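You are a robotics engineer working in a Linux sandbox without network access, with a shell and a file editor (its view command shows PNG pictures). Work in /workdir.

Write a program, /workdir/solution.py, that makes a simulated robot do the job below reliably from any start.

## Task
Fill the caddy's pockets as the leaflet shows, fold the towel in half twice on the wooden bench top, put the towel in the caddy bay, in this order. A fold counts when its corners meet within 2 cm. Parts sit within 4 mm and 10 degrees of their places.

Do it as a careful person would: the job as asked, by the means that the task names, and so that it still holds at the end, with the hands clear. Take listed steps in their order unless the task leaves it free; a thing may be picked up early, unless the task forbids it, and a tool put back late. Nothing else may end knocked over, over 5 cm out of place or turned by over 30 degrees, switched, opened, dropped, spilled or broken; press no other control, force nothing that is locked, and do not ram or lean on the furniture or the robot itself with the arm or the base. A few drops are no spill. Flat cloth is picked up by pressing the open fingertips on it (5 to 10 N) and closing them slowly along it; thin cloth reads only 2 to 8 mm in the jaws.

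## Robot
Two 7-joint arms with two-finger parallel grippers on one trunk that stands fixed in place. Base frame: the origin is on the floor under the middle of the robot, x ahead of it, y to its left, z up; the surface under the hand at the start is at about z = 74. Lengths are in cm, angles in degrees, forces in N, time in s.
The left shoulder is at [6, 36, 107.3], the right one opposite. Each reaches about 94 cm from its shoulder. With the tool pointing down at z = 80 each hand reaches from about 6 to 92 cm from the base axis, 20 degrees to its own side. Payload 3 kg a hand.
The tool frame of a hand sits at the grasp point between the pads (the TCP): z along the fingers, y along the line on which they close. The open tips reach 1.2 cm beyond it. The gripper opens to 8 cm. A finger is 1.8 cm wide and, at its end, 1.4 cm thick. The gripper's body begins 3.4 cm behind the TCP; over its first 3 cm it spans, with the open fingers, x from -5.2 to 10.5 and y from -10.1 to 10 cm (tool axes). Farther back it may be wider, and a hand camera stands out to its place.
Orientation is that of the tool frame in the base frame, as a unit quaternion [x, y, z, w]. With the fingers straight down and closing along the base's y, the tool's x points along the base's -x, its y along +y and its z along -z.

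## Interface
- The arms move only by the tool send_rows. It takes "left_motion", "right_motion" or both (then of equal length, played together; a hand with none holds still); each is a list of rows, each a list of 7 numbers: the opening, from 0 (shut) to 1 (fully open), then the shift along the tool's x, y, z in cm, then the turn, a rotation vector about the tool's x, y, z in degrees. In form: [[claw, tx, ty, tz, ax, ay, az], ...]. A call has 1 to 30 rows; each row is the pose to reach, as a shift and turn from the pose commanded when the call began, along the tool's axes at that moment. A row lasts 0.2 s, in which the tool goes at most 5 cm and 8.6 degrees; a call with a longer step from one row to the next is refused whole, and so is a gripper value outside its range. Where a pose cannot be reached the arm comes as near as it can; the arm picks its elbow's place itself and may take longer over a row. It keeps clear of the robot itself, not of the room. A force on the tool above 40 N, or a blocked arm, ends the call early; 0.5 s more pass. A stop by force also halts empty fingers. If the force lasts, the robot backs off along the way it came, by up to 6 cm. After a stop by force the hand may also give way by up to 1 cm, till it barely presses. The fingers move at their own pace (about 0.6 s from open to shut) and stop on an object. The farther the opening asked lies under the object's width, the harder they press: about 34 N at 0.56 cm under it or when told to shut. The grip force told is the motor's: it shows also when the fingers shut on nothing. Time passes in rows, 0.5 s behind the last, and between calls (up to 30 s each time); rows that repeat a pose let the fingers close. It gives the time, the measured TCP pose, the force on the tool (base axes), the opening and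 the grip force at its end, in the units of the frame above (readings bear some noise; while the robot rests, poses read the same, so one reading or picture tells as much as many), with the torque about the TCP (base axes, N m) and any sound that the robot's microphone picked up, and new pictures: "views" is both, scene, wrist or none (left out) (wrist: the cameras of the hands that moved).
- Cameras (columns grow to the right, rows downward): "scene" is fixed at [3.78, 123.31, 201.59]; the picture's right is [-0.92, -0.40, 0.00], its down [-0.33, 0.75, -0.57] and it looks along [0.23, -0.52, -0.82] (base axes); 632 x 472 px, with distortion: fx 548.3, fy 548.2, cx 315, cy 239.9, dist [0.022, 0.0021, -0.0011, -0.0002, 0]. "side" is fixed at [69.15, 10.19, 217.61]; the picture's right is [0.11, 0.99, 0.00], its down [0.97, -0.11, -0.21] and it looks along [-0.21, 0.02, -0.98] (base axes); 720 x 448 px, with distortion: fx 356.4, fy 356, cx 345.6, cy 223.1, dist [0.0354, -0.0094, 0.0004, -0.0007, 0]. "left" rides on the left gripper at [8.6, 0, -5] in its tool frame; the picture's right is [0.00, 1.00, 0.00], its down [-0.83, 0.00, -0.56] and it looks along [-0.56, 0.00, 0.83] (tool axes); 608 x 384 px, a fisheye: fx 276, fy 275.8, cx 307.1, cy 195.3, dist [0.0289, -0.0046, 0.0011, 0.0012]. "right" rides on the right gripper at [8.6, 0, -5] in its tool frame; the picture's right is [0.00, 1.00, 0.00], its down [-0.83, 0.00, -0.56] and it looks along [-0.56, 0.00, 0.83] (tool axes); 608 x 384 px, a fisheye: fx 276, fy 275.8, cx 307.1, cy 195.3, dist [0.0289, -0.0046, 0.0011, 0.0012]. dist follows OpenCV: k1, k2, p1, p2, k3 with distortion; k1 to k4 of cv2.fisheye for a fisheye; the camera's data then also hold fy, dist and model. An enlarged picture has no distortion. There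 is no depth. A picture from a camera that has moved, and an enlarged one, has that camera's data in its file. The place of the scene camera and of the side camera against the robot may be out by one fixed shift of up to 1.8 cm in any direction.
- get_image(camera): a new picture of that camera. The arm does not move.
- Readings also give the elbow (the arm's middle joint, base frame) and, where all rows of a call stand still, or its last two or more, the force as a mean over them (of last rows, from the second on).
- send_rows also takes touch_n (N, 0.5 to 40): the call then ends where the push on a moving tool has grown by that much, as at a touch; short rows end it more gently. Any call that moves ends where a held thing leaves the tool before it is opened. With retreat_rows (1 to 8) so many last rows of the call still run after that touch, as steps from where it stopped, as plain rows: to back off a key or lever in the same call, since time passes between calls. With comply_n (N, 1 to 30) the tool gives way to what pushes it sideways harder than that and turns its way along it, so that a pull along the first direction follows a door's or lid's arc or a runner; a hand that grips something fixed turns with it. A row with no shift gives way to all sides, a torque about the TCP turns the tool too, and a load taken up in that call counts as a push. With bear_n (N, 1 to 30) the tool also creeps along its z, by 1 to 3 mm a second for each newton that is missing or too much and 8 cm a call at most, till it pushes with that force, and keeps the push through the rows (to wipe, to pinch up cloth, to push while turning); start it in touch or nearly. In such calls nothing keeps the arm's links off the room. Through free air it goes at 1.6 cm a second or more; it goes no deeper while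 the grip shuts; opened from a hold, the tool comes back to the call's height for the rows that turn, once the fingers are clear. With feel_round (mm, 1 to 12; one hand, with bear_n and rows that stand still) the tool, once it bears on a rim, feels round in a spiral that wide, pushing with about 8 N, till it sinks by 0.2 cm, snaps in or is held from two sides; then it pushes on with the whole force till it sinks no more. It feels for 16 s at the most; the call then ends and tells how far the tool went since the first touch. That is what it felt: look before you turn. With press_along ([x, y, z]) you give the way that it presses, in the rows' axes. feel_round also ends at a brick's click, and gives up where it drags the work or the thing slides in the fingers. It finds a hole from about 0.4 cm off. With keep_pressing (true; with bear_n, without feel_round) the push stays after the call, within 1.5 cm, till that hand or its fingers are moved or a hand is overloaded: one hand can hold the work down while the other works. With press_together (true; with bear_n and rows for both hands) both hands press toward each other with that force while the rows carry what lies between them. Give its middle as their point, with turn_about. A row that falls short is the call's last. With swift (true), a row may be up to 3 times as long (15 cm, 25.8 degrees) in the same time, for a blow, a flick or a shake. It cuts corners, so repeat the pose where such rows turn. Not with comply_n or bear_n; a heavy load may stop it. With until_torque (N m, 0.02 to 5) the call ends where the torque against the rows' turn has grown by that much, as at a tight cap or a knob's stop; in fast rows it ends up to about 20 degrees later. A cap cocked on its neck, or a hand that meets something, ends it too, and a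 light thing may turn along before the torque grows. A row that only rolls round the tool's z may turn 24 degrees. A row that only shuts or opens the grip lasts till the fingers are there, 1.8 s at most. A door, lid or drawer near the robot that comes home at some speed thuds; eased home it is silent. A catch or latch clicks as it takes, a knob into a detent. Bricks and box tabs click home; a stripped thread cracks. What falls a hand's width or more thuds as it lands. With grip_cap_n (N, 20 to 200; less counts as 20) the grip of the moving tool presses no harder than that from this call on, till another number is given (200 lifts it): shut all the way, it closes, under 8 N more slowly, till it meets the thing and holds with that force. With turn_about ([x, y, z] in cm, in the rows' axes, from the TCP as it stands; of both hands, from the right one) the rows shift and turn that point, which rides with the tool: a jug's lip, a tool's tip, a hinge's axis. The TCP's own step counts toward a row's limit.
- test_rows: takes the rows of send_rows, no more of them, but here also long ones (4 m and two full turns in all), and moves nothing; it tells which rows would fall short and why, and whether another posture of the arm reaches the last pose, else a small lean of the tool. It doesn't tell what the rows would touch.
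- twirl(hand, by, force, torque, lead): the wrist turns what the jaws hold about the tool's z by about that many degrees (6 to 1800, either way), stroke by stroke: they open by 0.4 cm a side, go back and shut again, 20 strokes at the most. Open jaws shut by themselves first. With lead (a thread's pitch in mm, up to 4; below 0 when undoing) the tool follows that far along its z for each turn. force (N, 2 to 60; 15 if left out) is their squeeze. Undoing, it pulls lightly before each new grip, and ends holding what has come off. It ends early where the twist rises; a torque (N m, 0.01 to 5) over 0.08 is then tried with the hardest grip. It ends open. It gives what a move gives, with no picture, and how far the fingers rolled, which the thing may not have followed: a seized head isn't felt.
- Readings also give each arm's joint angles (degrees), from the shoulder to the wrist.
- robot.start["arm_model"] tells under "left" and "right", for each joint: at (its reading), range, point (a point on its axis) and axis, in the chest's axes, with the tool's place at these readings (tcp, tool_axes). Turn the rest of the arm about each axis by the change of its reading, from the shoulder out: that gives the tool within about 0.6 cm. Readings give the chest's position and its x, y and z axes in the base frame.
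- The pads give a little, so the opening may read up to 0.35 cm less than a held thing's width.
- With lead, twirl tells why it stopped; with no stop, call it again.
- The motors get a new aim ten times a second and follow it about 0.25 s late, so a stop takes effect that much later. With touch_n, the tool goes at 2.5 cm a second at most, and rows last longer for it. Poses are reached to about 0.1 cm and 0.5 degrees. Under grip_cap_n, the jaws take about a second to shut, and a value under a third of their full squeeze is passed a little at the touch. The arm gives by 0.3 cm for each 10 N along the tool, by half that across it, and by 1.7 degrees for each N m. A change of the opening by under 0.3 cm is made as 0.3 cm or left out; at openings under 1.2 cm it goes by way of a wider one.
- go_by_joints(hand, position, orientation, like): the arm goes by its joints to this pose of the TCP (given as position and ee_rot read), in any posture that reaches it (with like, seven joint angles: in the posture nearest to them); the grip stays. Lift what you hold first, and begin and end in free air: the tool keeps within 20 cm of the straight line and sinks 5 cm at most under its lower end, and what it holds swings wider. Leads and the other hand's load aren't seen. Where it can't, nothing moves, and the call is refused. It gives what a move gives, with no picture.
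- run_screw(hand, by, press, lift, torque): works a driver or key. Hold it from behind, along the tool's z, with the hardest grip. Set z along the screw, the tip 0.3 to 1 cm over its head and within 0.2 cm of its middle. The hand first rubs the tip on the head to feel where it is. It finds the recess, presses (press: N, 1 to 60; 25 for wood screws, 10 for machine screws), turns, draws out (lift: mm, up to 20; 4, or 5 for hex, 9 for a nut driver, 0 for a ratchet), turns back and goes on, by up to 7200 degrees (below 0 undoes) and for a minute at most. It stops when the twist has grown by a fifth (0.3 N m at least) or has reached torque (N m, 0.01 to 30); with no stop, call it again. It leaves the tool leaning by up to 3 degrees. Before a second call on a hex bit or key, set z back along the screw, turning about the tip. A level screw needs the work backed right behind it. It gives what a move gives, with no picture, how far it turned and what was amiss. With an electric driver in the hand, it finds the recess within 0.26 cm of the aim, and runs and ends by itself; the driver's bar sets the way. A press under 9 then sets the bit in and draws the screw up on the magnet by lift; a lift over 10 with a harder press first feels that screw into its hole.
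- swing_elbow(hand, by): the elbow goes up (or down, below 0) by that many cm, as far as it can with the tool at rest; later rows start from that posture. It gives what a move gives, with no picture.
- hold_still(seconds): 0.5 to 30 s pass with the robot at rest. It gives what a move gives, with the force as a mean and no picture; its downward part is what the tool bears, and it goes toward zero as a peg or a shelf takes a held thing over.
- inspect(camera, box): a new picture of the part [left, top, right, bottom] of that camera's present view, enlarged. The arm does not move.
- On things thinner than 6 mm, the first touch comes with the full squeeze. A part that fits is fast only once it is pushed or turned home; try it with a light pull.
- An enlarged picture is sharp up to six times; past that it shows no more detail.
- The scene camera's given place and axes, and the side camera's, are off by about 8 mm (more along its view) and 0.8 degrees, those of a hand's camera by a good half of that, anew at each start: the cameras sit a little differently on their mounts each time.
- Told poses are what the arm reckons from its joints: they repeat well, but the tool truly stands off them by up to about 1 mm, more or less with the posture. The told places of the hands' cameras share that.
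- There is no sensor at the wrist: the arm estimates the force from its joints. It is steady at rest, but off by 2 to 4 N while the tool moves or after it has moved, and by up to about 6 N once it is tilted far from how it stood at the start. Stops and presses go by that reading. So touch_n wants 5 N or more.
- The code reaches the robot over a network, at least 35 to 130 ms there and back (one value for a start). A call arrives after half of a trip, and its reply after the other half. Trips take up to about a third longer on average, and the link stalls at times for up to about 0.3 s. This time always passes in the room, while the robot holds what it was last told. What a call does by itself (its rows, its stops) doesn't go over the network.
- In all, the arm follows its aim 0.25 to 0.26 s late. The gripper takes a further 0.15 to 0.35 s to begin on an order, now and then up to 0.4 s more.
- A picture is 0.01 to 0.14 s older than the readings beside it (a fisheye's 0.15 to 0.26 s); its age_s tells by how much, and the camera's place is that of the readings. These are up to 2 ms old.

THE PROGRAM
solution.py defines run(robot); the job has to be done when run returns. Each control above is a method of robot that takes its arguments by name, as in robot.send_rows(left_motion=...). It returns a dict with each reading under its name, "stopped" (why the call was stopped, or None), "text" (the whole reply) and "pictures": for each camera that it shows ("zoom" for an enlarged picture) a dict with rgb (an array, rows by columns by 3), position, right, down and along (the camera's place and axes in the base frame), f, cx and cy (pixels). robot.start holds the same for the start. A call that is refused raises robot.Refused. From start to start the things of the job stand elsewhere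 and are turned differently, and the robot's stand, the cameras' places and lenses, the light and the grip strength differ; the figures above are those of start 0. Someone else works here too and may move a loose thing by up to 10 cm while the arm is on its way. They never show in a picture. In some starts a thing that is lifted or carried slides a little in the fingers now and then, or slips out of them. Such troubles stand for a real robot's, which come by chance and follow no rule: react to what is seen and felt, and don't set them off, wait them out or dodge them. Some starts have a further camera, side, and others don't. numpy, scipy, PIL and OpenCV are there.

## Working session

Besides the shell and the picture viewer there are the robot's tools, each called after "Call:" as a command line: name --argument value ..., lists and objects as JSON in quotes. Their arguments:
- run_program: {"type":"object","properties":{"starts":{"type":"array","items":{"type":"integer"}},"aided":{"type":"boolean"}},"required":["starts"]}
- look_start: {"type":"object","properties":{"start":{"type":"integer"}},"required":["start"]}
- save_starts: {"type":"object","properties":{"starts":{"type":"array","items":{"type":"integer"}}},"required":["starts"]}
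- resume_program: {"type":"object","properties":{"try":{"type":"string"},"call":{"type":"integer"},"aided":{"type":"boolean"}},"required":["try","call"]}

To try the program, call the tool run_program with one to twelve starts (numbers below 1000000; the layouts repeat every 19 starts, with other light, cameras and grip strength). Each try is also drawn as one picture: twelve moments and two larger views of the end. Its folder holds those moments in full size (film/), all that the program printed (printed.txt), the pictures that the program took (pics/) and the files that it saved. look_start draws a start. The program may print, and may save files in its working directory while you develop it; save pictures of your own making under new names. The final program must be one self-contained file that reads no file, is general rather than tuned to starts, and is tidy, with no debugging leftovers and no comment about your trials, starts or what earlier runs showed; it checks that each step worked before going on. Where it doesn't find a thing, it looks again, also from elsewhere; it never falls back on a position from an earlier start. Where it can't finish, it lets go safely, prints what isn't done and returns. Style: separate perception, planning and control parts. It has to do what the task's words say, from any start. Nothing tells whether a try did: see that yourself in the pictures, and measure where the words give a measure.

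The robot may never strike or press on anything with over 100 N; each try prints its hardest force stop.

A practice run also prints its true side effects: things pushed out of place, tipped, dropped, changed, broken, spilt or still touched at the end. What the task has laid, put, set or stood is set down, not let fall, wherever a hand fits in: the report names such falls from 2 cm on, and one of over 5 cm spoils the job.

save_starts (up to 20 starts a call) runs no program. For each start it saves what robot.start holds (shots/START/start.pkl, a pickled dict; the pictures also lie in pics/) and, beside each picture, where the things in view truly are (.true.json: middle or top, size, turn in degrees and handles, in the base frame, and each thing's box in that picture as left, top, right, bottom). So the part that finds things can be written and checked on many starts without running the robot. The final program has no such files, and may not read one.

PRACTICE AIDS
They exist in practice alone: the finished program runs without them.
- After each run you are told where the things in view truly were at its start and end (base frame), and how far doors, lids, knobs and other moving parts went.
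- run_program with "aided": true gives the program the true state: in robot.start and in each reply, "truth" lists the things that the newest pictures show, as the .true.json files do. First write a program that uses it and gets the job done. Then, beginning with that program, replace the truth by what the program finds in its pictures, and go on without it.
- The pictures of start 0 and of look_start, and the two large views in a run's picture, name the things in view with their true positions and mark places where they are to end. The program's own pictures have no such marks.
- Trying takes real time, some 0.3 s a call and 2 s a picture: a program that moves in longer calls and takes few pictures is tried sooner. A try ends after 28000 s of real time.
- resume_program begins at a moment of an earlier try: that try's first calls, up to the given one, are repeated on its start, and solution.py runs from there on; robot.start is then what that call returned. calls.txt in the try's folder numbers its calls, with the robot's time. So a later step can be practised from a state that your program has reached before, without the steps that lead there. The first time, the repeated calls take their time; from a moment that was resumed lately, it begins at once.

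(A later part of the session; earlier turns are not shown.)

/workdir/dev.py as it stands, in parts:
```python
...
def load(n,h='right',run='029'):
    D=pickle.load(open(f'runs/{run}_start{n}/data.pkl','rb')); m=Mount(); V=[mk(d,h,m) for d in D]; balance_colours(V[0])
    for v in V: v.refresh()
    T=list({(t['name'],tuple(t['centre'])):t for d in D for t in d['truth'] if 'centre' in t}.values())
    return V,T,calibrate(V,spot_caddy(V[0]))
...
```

```bash
cd /workdir; cat src/e_plan.py; cat build.py; cat lg.py crop.py r_t2.py
```

```text
# ======================================================================================
# Planning: free space, grips and moves for the parts
# ======================================================================================

DOWN = turn(Y, 180)
SHOULDERS = {'left': vec(6, 36, 107.3), 'right': vec(6, -36, 107.3)}
WRIST_MIDDLE = {'left': -45.0, 'right': 45.0}      # the yaw, from the arm's own heading, at mid travel
WRIST_TRAVEL = 152.0                               # how far the yaw may go to either side of that


def tool_turn(yaw=0.0, pitch=0.0):
    """A downward tool. At yaw 0 its camera is on the -x side; a positive pitch raises the camera."""
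    return turn(Z, yaw) @ turn(Y, pitch) @ DOWN


def middle_yaw(hand, point):
    return heading(point - SHOULDERS[hand]) + WRIST_MIDDLE[hand]


def yaw_and_lean(hand, pose):
    """A tool's yaw, unwound to lie within the wrist's travel, and its lean as a rotation vector."""
    along = pose.R[:, 2]
    upright = turn(np.cross(along, -Z) + 1e-9, angle_between(along, -Z)) @ pose.R
    middle = middle_yaw(hand, pose.p)
    yaw = middle + wrap(heading(-upright[:, 0]) - middle)
    return yaw, rotvec(tool_turn(yaw).T @ pose.R)


def wrist_strain(hand, pose):
    """0 in the middle of the wrist's travel and 1 at its ends."""
    return abs(yaw_and_lean(hand, pose)[0] - middle_yaw(hand, pose.p)) / WRIST_TRAVEL


def steps_between(hand, start, end, count):
    """Tool poses evenly spaced from one pose (left out) to another, turning the way that the wrist can."""
    (yaw0, lean0), (yaw1, lean1) = yaw_and_lean(hand, start), yaw_and_lean(hand, end)
    return [Pose(start.p + t * (end.p - start.p), tool_turn(yaw0 + t * (yaw1 - yaw0))
                 @ Rotation.from_rotvec(lean0 + t * (lean1 - lean0), degrees=True).as_matrix())
            for t in np.arange(1, count + 1) / count]


def turn_between(hand, start, end):
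    (yaw0, lean0), (yaw1, lean1) = yaw_and_lean(hand, start), yaw_and_lean(hand, end)
    return abs(yaw1 - yaw0) + np.linalg.norm(lean1 - lean0)


def viewpoint(hand, target, yaw, slant, distance):
    """The tool pose whose camera looks at a point along a heading, slanted so far from the vertical."""
    middle = middle_yaw(hand, target)
    R = tool_turn(middle + np.clip(wrap(yaw - middle), -140, 140), 34 - slant)
    return Pose(target - R @ (distance * vec(-0.559, 0, 0.829) + vec(8.6, 0, -5)), R)


def box_surface(low, high, spacing):
    axes = [np.linspace(a, b, int(np.ceil((b - a) / spacing)) + 1) for a, b in zip(low, high)]
    points = np.stack(np.meshgrid(*axes), -1).reshape(-1, 3)
    return points[(np.isclose(points, low) | np.isclose(points, high)).any(1)]


@functools.lru_cache(maxsize=64)
def hand_points(opening):
    """Points on the gripper's surface, closest together at the finger tips."""
    return np.vstack([box_surface(low, high, 0.45 + 0.12 * abs(high[2] - TIP)) for low, high in hand_boxes(opening)])


@functools.lru_cache(maxsize=None)
def part_points(kind):
    return np.vstack([box_surface(s.corners.min(0), s.corners.max(0), 0.6) for s in kind.solids if s.facing is None])


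class Relief:
    """The heights of all that stands on the benches, on a fine level grid."""
    STEP = 0.125
    MARGINS = (0.12, 0.25, 0.45, 0.8, 1.3)

    def __init__(self, scene, without=(), clutter_height=7.0):
        self.origin = GROUND[0, 0, :2]
        fine = int(0.5 / self.STEP)
        self.heights = np.float32(TABLE + clutter_height * scene.clutter).repeat(fine, 0).repeat(fine, 1)
        solids = scene.fixtures() + [(s, scene.leaflet) for s in LEAFLET if scene.leaflet]
        solids += [(s, p.pose) for p in scene.parts if p not in without for s in p.kind.solids if s.facing is None]
        for solid, pose in solids:
            self._add(pose(solid.corners))
        self.swollen = []
        for margin in self.MARGINS:
            size = 2 * int(round(margin / self.STEP)) + 1
            self.swollen.append(cv2.dilate(self.heights, cv2.getStructuringElement(cv2.MORPH_ELLIPSE, (size, size))))

    def _cells(self, points):
        cells = ((points[..., :2] - self.origin) / self.STEP).round().astype(int)
        return np.clip(cells, 0, np.array(self.heights.shape) - 1)

    def _add(self, corners):
        (i0, j0), (i1, j1) = self._cells(corners.min(0)), self._cells(corners.max(0)) + 1
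        xy = np.stack(np.mgrid[i0:i1, j0:j1], -1) * self.STEP + self.origin
        sides, faces = ConvexHull(corners[:, :2]).equations, ConvexHull(corners).equations
        faces = np.unique(faces[faces[:, 2] > 0.05].round(4), axis=0)
        top = (-(xy @ faces[:, :2].T + faces[:, 3]) / faces[:, 2]).min(-1)
        inside = (xy @ sides[:, :2].T + sides[:, 2] < 0.02).all(-1)
        self.heights[i0:i1, j0:j1] = np.maximum(self.heights[i0:i1, j0:j1], top * inside)

    def clearance(self, points):
        """How far some points keep clear as they come down from above; room below counts double."""
        i, j = self._cells(points).T
        best = 0.0
        for margin, heights in zip(self.MARGINS, self.swollen):
            room = 2.0 * (points[:, 2] - heights[i, j]).min()
            best = max(best, min(room, margin))
            if room < margin:
                break
        return best

    def lift_needed(self, points):
        """How far some points must rise to pass over everything with the widest margin."""
        i, j = self._cells(points).T
        return (self.swollen[-1][i, j] - points[:, 2]).max() + 1.0


def flight(hand, start, end, relief, points):
    """The corners of a path that goes straight up, across just high enough, and straight down."""
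    count = 2 + int(np.linalg.norm(end.p - start.p) / 1.5 + turn_between(hand, start, end) / 8)
    level = max(pose.p[2] + relief.lift_needed(pose(points)) for pose in [start] + steps_between(hand, start, end, count))
    return [pose.shifted(Z * max(level - pose.p[2], 0)) for pose in (start, end)] + [end]


@dataclass(eq=False)
class Grip:
    """A way of holding a part: the tool's pose in the part's frame."""
    frame: Pose
    width: float
    cost: float


def pad_contact(kind, frame):
    """How long the patch is in which a pad touches a part, on the worse side."""
    lengths = []
    for side in (-1, 1):
        reach = side * frame.inv()(kind.corners)[:, 1]
        face = kind.corners[reach > reach.max() - 0.1]
        x, _, z = frame.inv()(box_surface(face.min(0), face.max(0), 0.15)).T
        on_pad = (abs(x) < 0.8) & (abs(z - 0.1) < 1.0)
        lengths.append(np.hypot(np.ptp(x[on_pad]), np.ptp(z[on_pad])) if on_pad.any() else 0.0)
    return min(lengths)


def grip_frames(kind):
    """Tool poses in a part's frame that may do for gripping it, each with a cost."""
    top, backs = kind.size[2], (0.0, 0.35, 0.65)
    for spin in [0] if kind.round else [0, 90, 180, 270]:
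        sides = (0.0,) if kind.round or spin % 180 else (0.0, -1.2, 1.2)
        for pitch in (-110, -100, -90, -30, -20, -10, 0, 10, 20, 30, 50, 58, 66, 74, 90):
            R, steep = tool_turn(spin, pitch), abs(pitch) > 40
            heights = np.arange(top - 0.2, top / 2 - 0.3, -0.35) if steep else top - vec(0.1, 0.4, 0.7, 1.1, 1.6)
            for height, back, side in itertools.product(heights, backs if steep else [0], sides if pitch == 0 else [0]):
                cost = 0.8 * max(0.8 - (top - height), 0) + 0.8 * back + abs(side) + 0.05 * (height - top / 2)
                yield Pose(height * Z + R @ (side, 0, -back), R), cost + 0.3 * (spin % 180 > 0)
        for roll, back, side in itertools.product((-90, 90), backs, sides):     # by its top and its foot
            R = turn(Z, spin) @ turn(X, roll)
            yield Pose(kind.corners[:, 2].max() / 2 * Z + R @ (side, 0, -back), R), 2.0 + 0.8 * back + abs(side)


@functools.lru_cache(maxsize=None)
def grips(kind):
    """The grips of a kind of part that give the pads a hold and keep the gripper's body clear of it."""
    found = []
    for frame, cost in grip_frames(kind):
        local, contact = frame.inv()(part_points(kind)), pad_contact(kind, frame)
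        if contact > 0.9 and not any(((local > low - 0.3) & (local < high + 0.3)).all(1).any()
                                     for low, high in hand_boxes(OPEN)[6:]):
            found.append(Grip(frame, round(np.ptp(local[:, 1]), 2), cost + 2.0 * max(1.7 - contact, 0)))
    return found


@dataclass(eq=False)
class Stop:
    """A place where the hand takes or leaves a part."""
    tool: Pose
    part: Pose
    opening: float
    cost: float


@dataclass(eq=False)
class Move:
    part: Part
    grip: Grip
    take: Stop
    leave: Stop
    pocket: tuple = None    # None: the part is only set aside


def way_in(tool):
    """The direction from which open jaws come in: from above, square to the line on which they close."""
    return unit(Z - tool.R[:, 1] * tool.R[2, 1])


class MovePlanner:
    """Chooses how to take a part and where to leave it. reachable(pose) tells whether the arm gets there."""

    def __init__(self, hand, scene, reachable):
        self.hand, self.scene, self.reachable = hand, scene, reachable

    def _posture_cost(self, tool, most_lean):
        lean = angle_between(tool.R[:, 2], -Z)
        if lean > most_lean or abs(tool.R[2, 1]) > 0.35:
            return np.inf
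        strain = wrist_strain(self.hand, tool)
        cramped = max(tool.R[:, 2] @ unit((tool.p - SHOULDERS[self.hand]) * (1, 1, 0)) - 0.35, 0)
        return np.inf if strain > 1 else 0.6 * strain ** 4 + min(lean, 30) / 25 + max(lean - 58, 0) / 20 + 5 * cramped

    def _room(self, tool, opening, relief):
        backs = (0, 2, 4) if abs(tool.R[2, 1]) > 0.04 else (0,)
        return min(relief.clearance(tool(hand_points(opening)) + back * way_in(tool)) for back in backs)

    @staticmethod
    def _spun(kind, pose):
        """The poses that look the same as a given one."""
        if not kind.round:
            return [pose]
        up = pose.R.T @ Z
        first = heading(up) if np.hypot(*up[:2]) > 0.05 else -heading(pose.R[:, 0])
        return [pose @ Pose(R=turn(Z, first + spin)) for spin in range(0, 360, 15)]

    def takes(self, part, grip, relief):
        stops = []
        for pose in self._spun(part.kind, part.pose):
            tool = pose @ grip.frame
            cost = self._posture_cost(tool, 42)
            if cost < np.inf:
                room, opening = max((min(self._room(tool, grip.width + 2 * gap, relief), gap), grip.width + 2 * gap)
                                    for gap in np.minimum((0.3, 0.5, 0.9), (OPEN - grip.width) / 2))
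                if room > 0.11:
                    stops.append(Stop(tool, pose, opening, cost + 0.35 / room))
        return sorted(stops, key=lambda stop: stop.cost)

    def leaves(self, grip, targets, relief, most_lean):
        stops, opening = [], grip.width + 0.7
        for pose, extra in targets:
            tool = pose @ grip.frame
            cost = self._posture_cost(tool, most_lean) + extra
            cost += 0.4 * (pose.p[2] > TABLE + 0.3) * max(tool.R[:, 0] @ self.scene.caddy.R[:, 0], 0)     # to see empty pockets
            if cost < np.inf:
                rooms = [(self._room(tool.shifted(drop * Z), opening, relief), drop) for drop in (0, 0.2, 0.4, 0.7)]
                rooms = [(0.3 / room + 2.5 * drop, drop) for room, drop in rooms if room > 0.11]
                if rooms:
                    stops.append(Stop(tool.shifted(min(rooms)[1] * Z), pose, opening, cost + min(rooms)[0]))
        return sorted(stops, key=lambda stop: stop.cost)

    def free_spots(self, near, relief):
        """A few bare places on the benches with room around them, not far from a point, with their costs."""
        fine = int(0.5 / relief.STEP)
        room = ndimage.distance_transform_edt(relief.heights[::fine, ::fine] < TABLE + 0.3) / 2
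        firm = ndimage.distance_transform_edt(self.scene.bare & (GROUND[..., 0] > BENCH_EDGE)) / 2
        cost = np.linalg.norm(GROUND - near, axis=-1) / 25 + np.maximum(12 - room, 0) / 3
        cost[(room < 5) | (firm < 4.5) | (abs(GROUND[..., 0] - 50) > 12)] = np.inf
        cost[GROUND[..., 1] > self.scene.caddy.p[1]] = np.inf
        spots = []
        while len(spots) < 2 and cost.min() < np.inf:
            spots.append((GROUND.reshape(-1, 3)[cost.argmin()], cost.min()))
            cost[np.linalg.norm(GROUND - spots[-1][0], axis=-1) < 7] = np.inf
        return spots

    def resting_places(self, part, attitudes, relief):
        """Poses on free spots, with their costs, in some attitudes turned about the vertical."""
        kind, targets = part.kind, []
        for (spot, cost), attitude, yaw in itertools.product(self.free_spots(part.centre, relief), attitudes,
                                                             range(0, 360, 20)):
            R = turn(Z, yaw) @ attitude
            pose = Pose(spot - R @ kind.middle * (1, 1, 0) - Z * (kind.corners @ R[2]).min(), R)
            # The next grip is easiest with the top, or else the long side, pointing away from the caddy.
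            pointer = R[:, 2] if abs(R[2, 2]) < 0.5 else None if kind.round else R[:, 0]
            targets.append((pose, cost + (0 if pointer is None else (wrap(heading(pointer) + 90) / 110) ** 4)))
        return targets

    def destinations(self, part, pocket, relief):
        """Where a part may go, best first: home, or on a free spot upright, lying, or tilted as it is."""
        if pocket and part.tilt < 25:
            yield pocket, [(pose, 0.0) for pose in self._spun(part.kind, self.scene.goal(pocket))], 22
        yield None, self.resting_places(part, [np.eye(3)], relief), 78
        lying = [turn(Y, 90), turn(Y, -90)] + [turn(X, 90), turn(X, -90)] * (not part.kind.round)
        yield None, self.resting_places(part, lying, relief), 78
        yield None, self.resting_places(part, [part.pose.R], relief), 78

    def move_part(self, part, pocket):
        """The cheapest move of a part to its pocket or, failing that, to a free spot; or None."""
        relief = Relief(self.scene, without=[part])
        takes = [(grip, self.takes(part, grip, relief)) for grip in grips(part.kind)]
        for home, targets, most_lean in self.destinations(part, pocket, relief):
            moves = [Move(part, grip, take, leave, home) for grip, stops in takes if stops
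                     for leave in self.leaves(grip, targets, relief, most_lean)[:12] for take in stops[:8]]
            for move in sorted(moves, key=lambda move: move.grip.cost + move.take.cost + move.leave.cost):
                if self.reachable(move.take.tool) and self.reachable(move.leave.tool):
                    LOG('plan', part.kind.name, 'HOME' if home else 'ASIDE', f'grip {move.grip.cost:.2f} take {move.take.cost:.2f} leave {move.leave.cost:.2f}', move.grip.frame, 'w', move.grip.width, 'open', round(move.take.opening, 2), '\n    take', move.take.tool, 'leave', move.leave.tool, 'drop', round((move.leave.tool.p - move.leave.part(move.grip.frame.p))[2], 2))  # DEV
                    return move
        return None

    def next_move(self, part, pocket):
        """A move of a part toward its pocket, or of a neighbour that stands in the way; or None."""
        move = self.move_part(part, pocket)
        for other in sorted(self.scene.parts, key=lambda other: np.linalg.norm(other.centre - part.centre))[1:]:
            if not move and not self.scene.is_home(other) and np.linalg.norm(other.centre - part.centre) < 14:
                move = self.move_part(other, None)
        return move

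    def revised(self, move, grip, tool):
        """A move that is under way, planned anew for the grip as it has turned out; or None."""
        relief = Relief(self.scene, without=[move.part])
        for home, targets, most_lean in self.destinations(move.part, move.pocket, relief):
            stops = self.leaves(grip, targets, relief, most_lean + 5)
            for stop in sorted(stops, key=lambda stop: stop.cost + turn_between(self.hand, tool, stop.tool) / 30
                               + np.linalg.norm(tool.p - stop.tool.p) / 5):
                if self.reachable(stop.tool):
                    return replace(move, grip=grip, leave=stop, pocket=home)
        return None
import glob,sys
final='final' in sys.argv
extra=[a for a in sys.argv[1:] if a.endswith('.py')]
files=sorted(glob.glob('/workdir/src/*.py'))
if extra: files=files[:-1]+extra
s=''.join(open(f).read() for f in files)
if final: s=''.join(l for l in s.splitlines(True) if not l.rstrip().endswith('# DEV'))
compile(s,'solution.py','exec'); open('/workdir/solution.py','w').write(s); print(len(s.splitlines()),'lines')
import sys,re
run=sys.argv[1]; mode=sys.argv[2]
for s in sys.argv[3:]:
    print('==',s)
    for l in open(f'runs/{run}_start{s}/log.txt'):
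        l=re.sub(r'^\[\d+\] ','',l.rstrip()).replace('np.float64','').replace(', ',',')
        if l.startswith('#'):
            if mode=='a': print(l[:260])
            else: print(l.split()[0],end=' ')
        elif mode=='m' and not re.match(r'@|SPREAD|STUCK|Trace|  |no |REF',l): continue
        elif l.startswith('sweep'): print(re.sub(r'-> \[.*?\] ','',l))
        else: print(l[:230])
import sys, cv2, numpy as np, glob
# crop.py run[,run..] idx[,idx..] cols [x0 y0 x1 y1 zoom]
sel=[]
for r in sys.argv[1].split(','):
    fs=sorted(glob.glob(f'runs/{r if "_" in r else r+"_start0"}/pics/*_left.png')); sel+=[fs[int(i)] for i in sys.argv[2].split(',')]
cols=int(sys.argv[3]); x0,y0,x1,y1=[int(v) for v in sys.argv[4:8]] or (150,70,500,300); z=float(sys.argv[8]) if len(sys.argv)>8 else 1.3
ims=[cv2.resize(cv2.imread(f)[y0:y1,x0:x1],None,fx=z,fy=z,interpolation=cv2.INTER_CUBIC) for f in sel]
while len(ims)%cols: ims.append(ims[0]*0)
cv2.imwrite('v/m.png',np.vstack([np.hstack(ims[i:i+cols]) for i in range(0,len(ims),cols)]))
def run(robot):
    arms = Arms(robot); f = quick_scene(arms)
    try:
        for i in range(4):
            edge = f.spread(); LOG('SPREAD', arms.reply['time_s'])
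            edge = f.fold_lengthwise(edge); f.let_go()
            if edge: break
        edge = edge and f.fold_across(edge)
        edge and f.stow(edge)
    except Stuck as e: LOG('STUCK', e)
    except Exception: LOG(__import__('traceback').format_exc())
```

```bash
cd /workdir; ls runs | sed 's/_start.*//' | sort | uniq -c | awk '$1>3'; ls runs | grep ^038; python lg.py 038 b 0 1 2 3 | cut -c1-250 | head -150
```

```text
      4 004
      6 005
      4 006
      4 010
     12 029
      6 033
      5 034
      4 035
      6 038
038_start0
038_start1
038_start10
038_start14
038_start4
038_start9
== 0
shirts 44.20895610231172
prepared <[50.49  9.05 74.  ] yaw 0.2 z [0. 0. 1.]> [ 0.24 -0.24 -0.17 -0.    0.   -0.  ] leaflet <[73. -4. 74.] yaw 0.0 z [0. 0. 1.]> wall 23.29104389768828
#0 no edge None
#1 sweep left [40.9  30.77] yaw -28 w0.31
#2 #3 #4 sweep right [33.81 24.75] yaw 115 w0.41
stretched [(32.2,-1.2),(33.5,-1.1),(34.8,-0.5),(36.1,2.6)] 6 [1.4 0.2 1.6] 0.29 0.25
#5 #6 no edge Edge(left=array([38.75,67.28,74.15]),right=array([35.28,28.85,74.15]))
#7 sweep left [35.06 28.91] yaw -54 w0.27
#8 #9 #10 sweep right [40.59 27.77] yaw 1 w0.71
stretched [(28.7,0.6),(30.0,1.0),(31.3,1.7),(32.6,3.4)] 8 [-1.7 -0.2 -1.2] 0.27 0.38
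#11 choice [((62.4,59.4 a111 s6/3),4.2,29.2),((56.5,60.0 a78 s3/10),2.8,30.0)]
#12 sweep left [56.61 59.86] yaw -145 w0.5
stretched [(27.2,-0.6),(28.5,-0.1),(29.8,1.3),(31.1,2.3)] 7 [-0.1  1.4 -1.1] 0.5 0.38
#13 choice [((62.0,60.7 a136 s8/3),5.6,29.8),((57.6,60.1 a95 s2/10),3.0,29.6)]
#14 sweep left [56.48 60.38] yaw -124 w1.23
stretched [(26.7,0.8),(28.0,1.2),(29.3,1.7),(30.6,3.1)] 6 [ 0.2 -0.2  1.1] 1.2 0.36
#15 choice [((64.0,60.6 a120 s7/4),4.4,29.5),((60.1,60.6 a84 s4/9),2.6,29.6)]
#16 sweep left [59.09 60.9 ] yaw -135 w0.42
stretched [(27.4,0.5),(28.7,0.8),(30.0,1.2),(31.3,3.4)] 7 [-0.5  0.6 -0.6] 0.39 0.36
#17 choice [((64.0,60.5 a125 s6/3),5.0,29.7),((59.4,59.8 a95 s4/8),3.0,29.0)]
#18 sweep left [58.55 60.02] yaw -125 w0.62
   SHORT [[8.14,0.0],[8.28,0.15]] [<[60.27 58.86 88.77] yaw 54.7 z [ 0.03 -0.02 -1.  ]>,<[64.66 32.02 90.17] yaw -89.8 z [-0.    0.64 -0.77]>] time_s: 295.4 | left_position: [61.41,58.12,80.74] | left_ee_rot: [0.888,0.459,0.007,0.
#19 no edge None
#20    316.7 stopped in row 7 (left hand): the force on the tool passed i l [48.62 41.38 75.37] F[ 0.  -0.2  4.4] w2.28 [[2.24,0.42]]
sweep left [46.07 41.55] yaw -92 w0.2
#21 #22 #23 #24 #25 #26 #27 #28 no edge None
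#29 sweep left [42.68 37.81] yaw -177 w0.2
#30 #31 #32 #33 #34 #35 #36 sweep right [42.5  31.78] yaw 141 w2.51
#37 no edge None
#38 sweep left [42.21 31.76] yaw -37 w0.22
#39 #40 #41 #42 #43 #44 sweep right [44.94 28.49] yaw 9 w0.29
stretched [(39.3,-0.6),(40.6,0.2),(41.9,1.3),(43.2,2.6)] 9 [1.4 0.6 0.4] 0.22 0.28
#45 choice [((55.9,67.4 a28 s6/3),4.2,41.9),((37.2,53.6 a96 s16/10),1.3,32.4)]
#46    491.2 stopped in row 7 (left hand): the force on the tool passed i l [39.85 53.67 75.35] F[0.  1.4 2.5] w2.31 [[2.23,0.21]]
sweep left [37.28 53.7 ] yaw -90 w0.34
stretched [(31.6,0.8),(32.9,1.0),(34.2,1.7),(35.5,4.2)] 6 [ 0.9 -0.9 -1.5] 0.25 0.29
#47 #48 no edge None
#49 sweep left [41.44 27.8 ] yaw -43 w0.29
#50 #51 #52 #53 #54 #55 #56 #57 no edge None
#58    SHORT [[9.12,0.59]] [<[33.9  42.49 76.85] yaw 131.3 z [ 0.02  0.02 -1.  ]>] time_s: 589.2 | left_position: [33.67,42.68,85.97] | left_ee_rot: [0.408,0.913,0.014,0.006] | left_wrist_force: [-0.4,1.9,4.3] | left_moment: [-0.26,-0
sweep left [32.47 41.24] yaw -49 w5.75
   SHORT [[8.45,0.0]] [<[31.62 40.85 93.97] yaw 131.8 z [ 0.02  0.02 -1.  ]>] time_s: 590.1 | left_position: [33.67,42.69,85.98] | left_ee_rot: [0.408,0.913,0.014,0.006] | left_wrist_force: [-0.1,1.0,3.2] | left_moment: [-0.15,-0.
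#59 no edge None
#60 sweep left [51.45 51.62] yaw -121 w0.29
#61 #62 no edge None
#63 sweep left [48.28 58.21] yaw -52 w0.59
#64 #65 #66 no edge None
#67 sweep left [48.95 63.25] yaw -37 w0.5
#68 STUCK the towel could not be spread out
== 1
shirts 44.24864491917884
prepared <[50.56  9.   74.  ] yaw -0.2 z [0. 0. 1.]> [-0.6  -0.18  0.1   0.01  0.01  0.01] leaflet <[70.5 10.5 74. ] yaw 0.0 z [0. 0. 1.]> wall 23.251355080821163
#0 no edge None
#1    53.1 stopped in row 7 (left hand): the force on the tool passed i l [44.39 40.53 75.36] F[-0.3  0.5  4.5] w2.3 [[1.92,0.29]]
sweep left [41.81 39.23] yaw -65 w0.2
#2 #3 sweep right [34.22 24.98] yaw 105 w1.2
stretched [(31.7,1.0),(33.0,1.3),(34.3,1.6),(35.6,2.9)] 8 [ 0.6 -1.3  0.4] 0.2 0.28
#4 choice [((61.7,55.8 a143 s31/6),6.5,27.0),((57.2,61.2 a77 s4/12),2.0,32.0)]
#5 sweep left [57.3  61.23] yaw 6 w0.17
stretched [(29.0,0.4),(30.3,0.4),(31.6,1.1),(32.9,3.3)] 7 [ 0.4 -0.9  0.7] 0.17 0.28
#6 choice [((69.9,61.5 a75 s5/3),2.5,32.4)]
#7 no edge None
#8    159.6 stopped in row 6 (left hand): the force on the tool passed i l [48.93 48.83 75.35] F[-1.3  3.3  2.5] w4.5 [[2.67,0.97]]
sweep left [46.8  48.87] yaw -92 w0.2
#9 #10 #11 #12 sweep right [32.23 28.93] yaw 139 w0.3
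stretched [(29.6,0.3),(30.9,0.6),(32.2,0.7),(33.5,2.0)] 5 [ 0.1 -1.2  1.5] 0.2 0.3
#13 #14 SPREAD 225.0
#15 #16 sweep left [40.   65.51] yaw -93 w0.2 right [38.29 28.6 ] yaw 87 w0.6
#17 #18 #19 no edge Edge(left=array([34.69,69.11,74.15]),right=array([30.06,30.86,74.15]))
#20 sweep left [52.65 28.44] yaw -129 w0.4
#21 #22 #23 #24 sweep right [35.53 26.05] yaw 144 w0.2
stretched [(37.7,1.6),(39.0,1.5),(40.3,1.8),(41.6,3.2)] 10 [ 0.  -0.5  1.6] 0.25 0.2
#25 choice [((55.7,66.6 a102 s2/5),3.3,40.3),((49.6,66.6 a57 s5/4),3.2,40.5),((44.8,53.0 a146 s9/3),6.7,28.4)]
#26 sweep left [48.58 65.62] yaw -115 w0.2
stretched [(40.3,-0.8),(41.6,0.0),(42.9,1.3),(44.2,2.9)] 8 [0.7 0.2 0.4] 0.2 0.2
#27 choice [((54.8,67.8 a94 s43/4),2.5,42.7),((50.4,68.3 a79 s4/6),2.7,43.1),((37.6,55.0 a101 s14/12),1.3,33.4)]
#28 sweep left [37.67 54.89] yaw -99 w0.35
stretched [(31.2,-0.8),(32.5,-0.8),(33.8,0.9),(35.1,5.5)] 6 [0.4 0.1 0.4] 0.35 0.2
#29 choice [((59.8,66.4 a87 s11/19),0.4,36.9),((40.2,61.1 a65 s5/6),1.3,36.5)]
#30 sweep left [59.93 66.19] yaw -41 w0.28
stretched [(32.3,1.0),(33.6,0.3),(34.9,0.8),(36.2,4.5)] 5 [-0.2 -1.4  0.9] 0.25 0.2
#31 choice [((59.6,66.2 a85 s23/16),0.6,37.2),((42.6,61.6 a75 s11/6),0.5,35.9)]
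#32 sweep left [42.63 60.45] yaw -96 w0.2
#33 no edge None
#34 sweep left [59.27 65.82] yaw -41 w0.28
#35 #36 sweep right [36.   25.69] yaw 134 w0.35
stretched [(31.6,0.7),(32.9,0.6),(34.2,1.5),(35.5,5.1)] 10 [-0.6 -1.3  2. ] 0.28 0.35
#37 choice [((65.4,61.4 a115 s33/5),2.7,33.1),((60.7,63.7 a88 s5/5),0.9,34.6)]
#38 sweep left [59.83 63.57] yaw -153 w0.3
stretched [(29.5,-0.7),(30.8,-0.2),(32.1,1.0),(33.4,2.1)] 5 [-0.2 -0.5  1. ] 0.28 0.35
#39 choice [((65.4,63.1 a103 s38/4),2.0,33.4),((58.3,63.8 a101 s5/4),2.1,33.6)]
#40 sweep left [65.05 62.79] yaw -56 w0.78
stretched [(32.9,0.9),(34.2,1.7),(35.5,1.2),(36.8,2.3)] 8 [-0.2 -0.7  1.2] 0.25 0.35
#41 #42 SPREAD 568.7
#43 #44 sweep left [58.32 63.92] yaw -114 w0.25 right [43.82 30.89] yaw 66 w0.4
#45 #46 @ held 1 pairs 3.7 5.5 max 38.9 [[33.4,64.0,74.7],[37.1,63.7,75.2],[40.8,25.9,76.9],[35.9,25.6,74.4]] [32.41 63.81 74.15] [36.13 25.52 74.15]
@ released 1 pairs 2.0 2.4 max 38.5 [[33.4,64.0,74.7],[35.3,63.6,74.3],[37.6,26.2,76.0],[35.9,25.6,74.4]]
#47 @ FOLD1 pairs 1.7 2.0 max 38.1 [[30.3,63.1,74.6],[32.0,63.0,74.2],[35.1,27.2,75.1],[35.4,25.3,74.4]] [32.41 63.81 74.15] [36.13 25.52 74.15]
sweep left [41.55 26.59] yaw 8 w0.62
#48 @ held 2 pairs 0.6 0.6 max 7.7 [[30.2,63.1,74.2],[30.6,62.6,74.3],[32.3,56.6,77.7],[32.8,56.9,77.5]] [30.05 63.6  74.15]
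@ released 2 pairs 0.6 3.3 max 3.4 [[30.2,63.1,74.1],[30.6,62.7,74.3],[30.3,64.4,76.9],[30.8,61.1,76.8]]
#49 @ FOLD2 pairs 0.5 6.2 max 6.2 [[30.2,63.4,74.1],[30.5,63.0,74.3],[30.9,68.0,76.0],[30.8,61.9,77.2]] [30.05 63.6  74.15]
sweep left [39.53 47.66] yaw 8 w0.33
@ carry pairs 0.6 7.5 max 7.5 [[30.8,63.9,74.2],[31.2,63.5,74.3],[32.0,68.4,76.0],[31.3,61.0,77.2]] [39.17 50.43 77.  ]
@ carry pairs 0.6 7.6 max 7.6 [[36.0,41.4,74.2],[36.3,40.9,74.3],[37.5,45.7,76.0],[36.2,38.3,77.1]] [43.13 28.02 79.  ]
@ carry pairs 0.6 7.6 max 7.6 [[36.5,33.7,74.2],[36.7,33.1,74.3],[38.1,37.8,76.1],[36.6,30.4,77.1]] [43.6  20.02 79.  ]
@ carry pairs 1.6 3.9 max 5.2 [[36.4,26.4,74.1],[36.5,25.3,75.2],[37.1,30.5,75.0],[35.9,26.9,74.1]] [45.58 14.02 78.2 ]
@ carry pairs 1.9 3.8 max 5.7 [[35.7,19.0,75.7],[36.3,17.3,75.1],[34.6,21.9,78.0],[35.0,18.2,77.4]] [50.57 11.5  77.6 ]
@ carry pairs 2.1 3.9 max 5.8 [[42.0,10.4,74.8],[43.8,9.3,75.0],[39.0,12.6,75.4],[41.4,9.6,74.7]] [59.07 11.97 77.3 ]
#50 @ STOWED pairs 2.0 3.8 max 5.8 [[42.4,10.2,74.8],[44.1,9.1,75.0],[39.4,12.4,75.4],[41.8,9.5,74.7]]
== 2Traceback (most recent call last):
  File "/workdir/lg.py", line 5, in <module>
    for l in open(f'runs/{run}_start{s}/log.txt'):
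             ~~~~^^^^^^^^^^^^^^^^^^^^^^^^^^^^^^^^
FileNotFoundError: [Errno 2] No such file or directory: 'runs/038_start2/log.txt'
```

```bash
cd /workdir; python - <<'E'
import json,glob
for s in range(19):
    f=glob.glob(f'shots/{s}/pics/*scene*.true.json') or glob.glob(f'shots/{s}/*scene*.true.json') or glob.glob(f'shots/{s}/**/*.true.json',recursive=True)
    d=json.load(open(f[0])); d=d if isinstance(d,list) else d.get('things',d)
    t=[x for x in d if x['name']=='towel']
    if s==0: print(t, [x['name'] for x in d])
    if t: print(s, t[0].get('own_corners'))
E
cat mont.py
```

```text
[{'name': 'towel', 'centre': [50.5, 39.5, 76.1], 'corners': [[40.3, 40.3, 76.7], [43.1, 29.8, 74.1], [59.7, 38.9, 75.8], [53.2, 50.4, 75.6]], 'top_z': 81.2, 'own_corners': [[55.9, 37.6, 74.1], [53.2, 50.4, 75.6], [51.2, 48.2, 74.1], [39.9, 30.4, 74.1]], 'lies_open': 0.25, 'box': [241, 191, 325, 241]}] ['spare servo', 'grease pot', 'fuse case', 'spare motor', 'purple cell', 'purple cell', 'battery pack', 'towel', 'wooden bench top', 'caddy bay', 'processor module', 'cube relay', 'cube relay', 'module board', 'driver module', 'driver module']
0 [[55.9, 37.6, 74.1], [53.2, 50.4, 75.6], [51.2, 48.2, 74.1], [39.9, 30.4, 74.1]]
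1 [[59.0, 45.1, 74.1], [61.9, 56.2, 74.1], [54.7, 58.2, 74.1], [41.8, 39.1, 74.1]]
2 [[57.3, 44.0, 74.1], [56.6, 54.1, 74.1], [54.0, 54.0, 74.1], [40.0, 39.6, 74.1]]
3 [[56.4, 35.0, 74.1], [60.4, 42.8, 76.9], [53.2, 43.9, 74.1], [42.4, 27.0, 74.1]]
4 [[56.0, 35.6, 74.1], [56.3, 45.3, 77.2], [48.7, 45.8, 74.1], [41.6, 23.5, 74.1]]
5 [[54.3, 40.2, 74.1], [52.4, 51.7, 75.2], [55.0, 40.7, 78.5], [40.0, 29.4, 74.1]]
6 [[51.7, 39.6, 74.1], [49.4, 50.8, 74.1], [49.2, 47.7, 76.1], [37.5, 30.6, 74.1]]
7 [[55.8, 40.5, 74.1], [55.6, 52.7, 74.1], [52.4, 51.8, 74.1], [41.0, 37.0, 74.1]]
8 [[56.3, 28.9, 74.1], [53.9, 37.5, 77.1], [54.2, 24.8, 80.7], [42.1, 21.7, 74.1]]
9 [[57.4, 46.6, 74.1], [57.3, 59.9, 77.2], [48.6, 55.7, 74.1], [42.9, 38.4, 74.1]]
10 [[51.8, 41.7, 74.1], [51.8, 52.9, 74.1], [53.7, 45.0, 77.9], [45.4, 34.4, 75.9]]
11 [[57.0, 38.3, 74.1], [63.3, 45.3, 76.3], [51.5, 47.0, 76.0], [42.2, 31.0, 74.1]]
12 [[53.9, 40.0, 74.1], [57.4, 47.2, 76.4], [52.7, 42.4, 78.2], [37.4, 31.2, 74.1]]
13 [[55.4, 40.7, 74.1], [54.8, 53.3, 75.1], [52.4, 50.8, 74.1], [38.9, 32.9, 74.1]]
14 [[62.0, 33.4, 74.1], [65.2, 42.5, 77.4], [55.6, 47.2, 74.1], [43.9, 26.7, 74.1]]
15 [[58.8, 43.9, 74.1], [58.8, 53.7, 77.3], [55.2, 56.3, 74.1], [43.0, 34.8, 74.1]]
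16 [[50.5, 39.7, 74.1], [49.5, 50.4, 74.1], [42.8, 51.4, 74.1], [37.3, 29.9, 74.2]]
17 [[50.2, 39.2, 74.1], [50.5, 51.5, 74.1], [50.0, 38.8, 79.5], [38.3, 29.1, 74.1]]
18 [[52.8, 39.3, 74.1], [51.1, 50.3, 74.1], [41.3, 51.2, 74.1], [38.8, 31.1, 74.1]]
import sys,glob
from PIL import Image, ImageDraw
def mont(files,out,n=3,w=600,rot=0,label=True):
    ims=[]
    for f in files:
        im=Image.open(f).convert('RGB') if isinstance(f,str) else Image.fromarray(f)
        if rot: im=im.rotate(rot,expand=True)
        im=im.resize((w,int(im.height*w/im.width)),Image.LANCZOS)
        if label and isinstance(f,str): ImageDraw.Draw(im).text((3,3),f.split('/')[-1][:-4],fill=(255,0,255),font_size=16)
        ims.append(im)
    h=max(i.height for i in ims); m=(len(ims)+n-1)//n
    M=Image.new('RGB',(w*min(n,len(ims)),h*m))
    for i,im in enumerate(ims): M.paste(im,((i%n)*w,(i//n)*h))
    M.save(out,quality=90)
if __name__=='__main__':
    mont(sys.argv[5:],sys.argv[1],int(sys.argv[2]),int(sys.argv[3]),int(sys.argv[4]))
```

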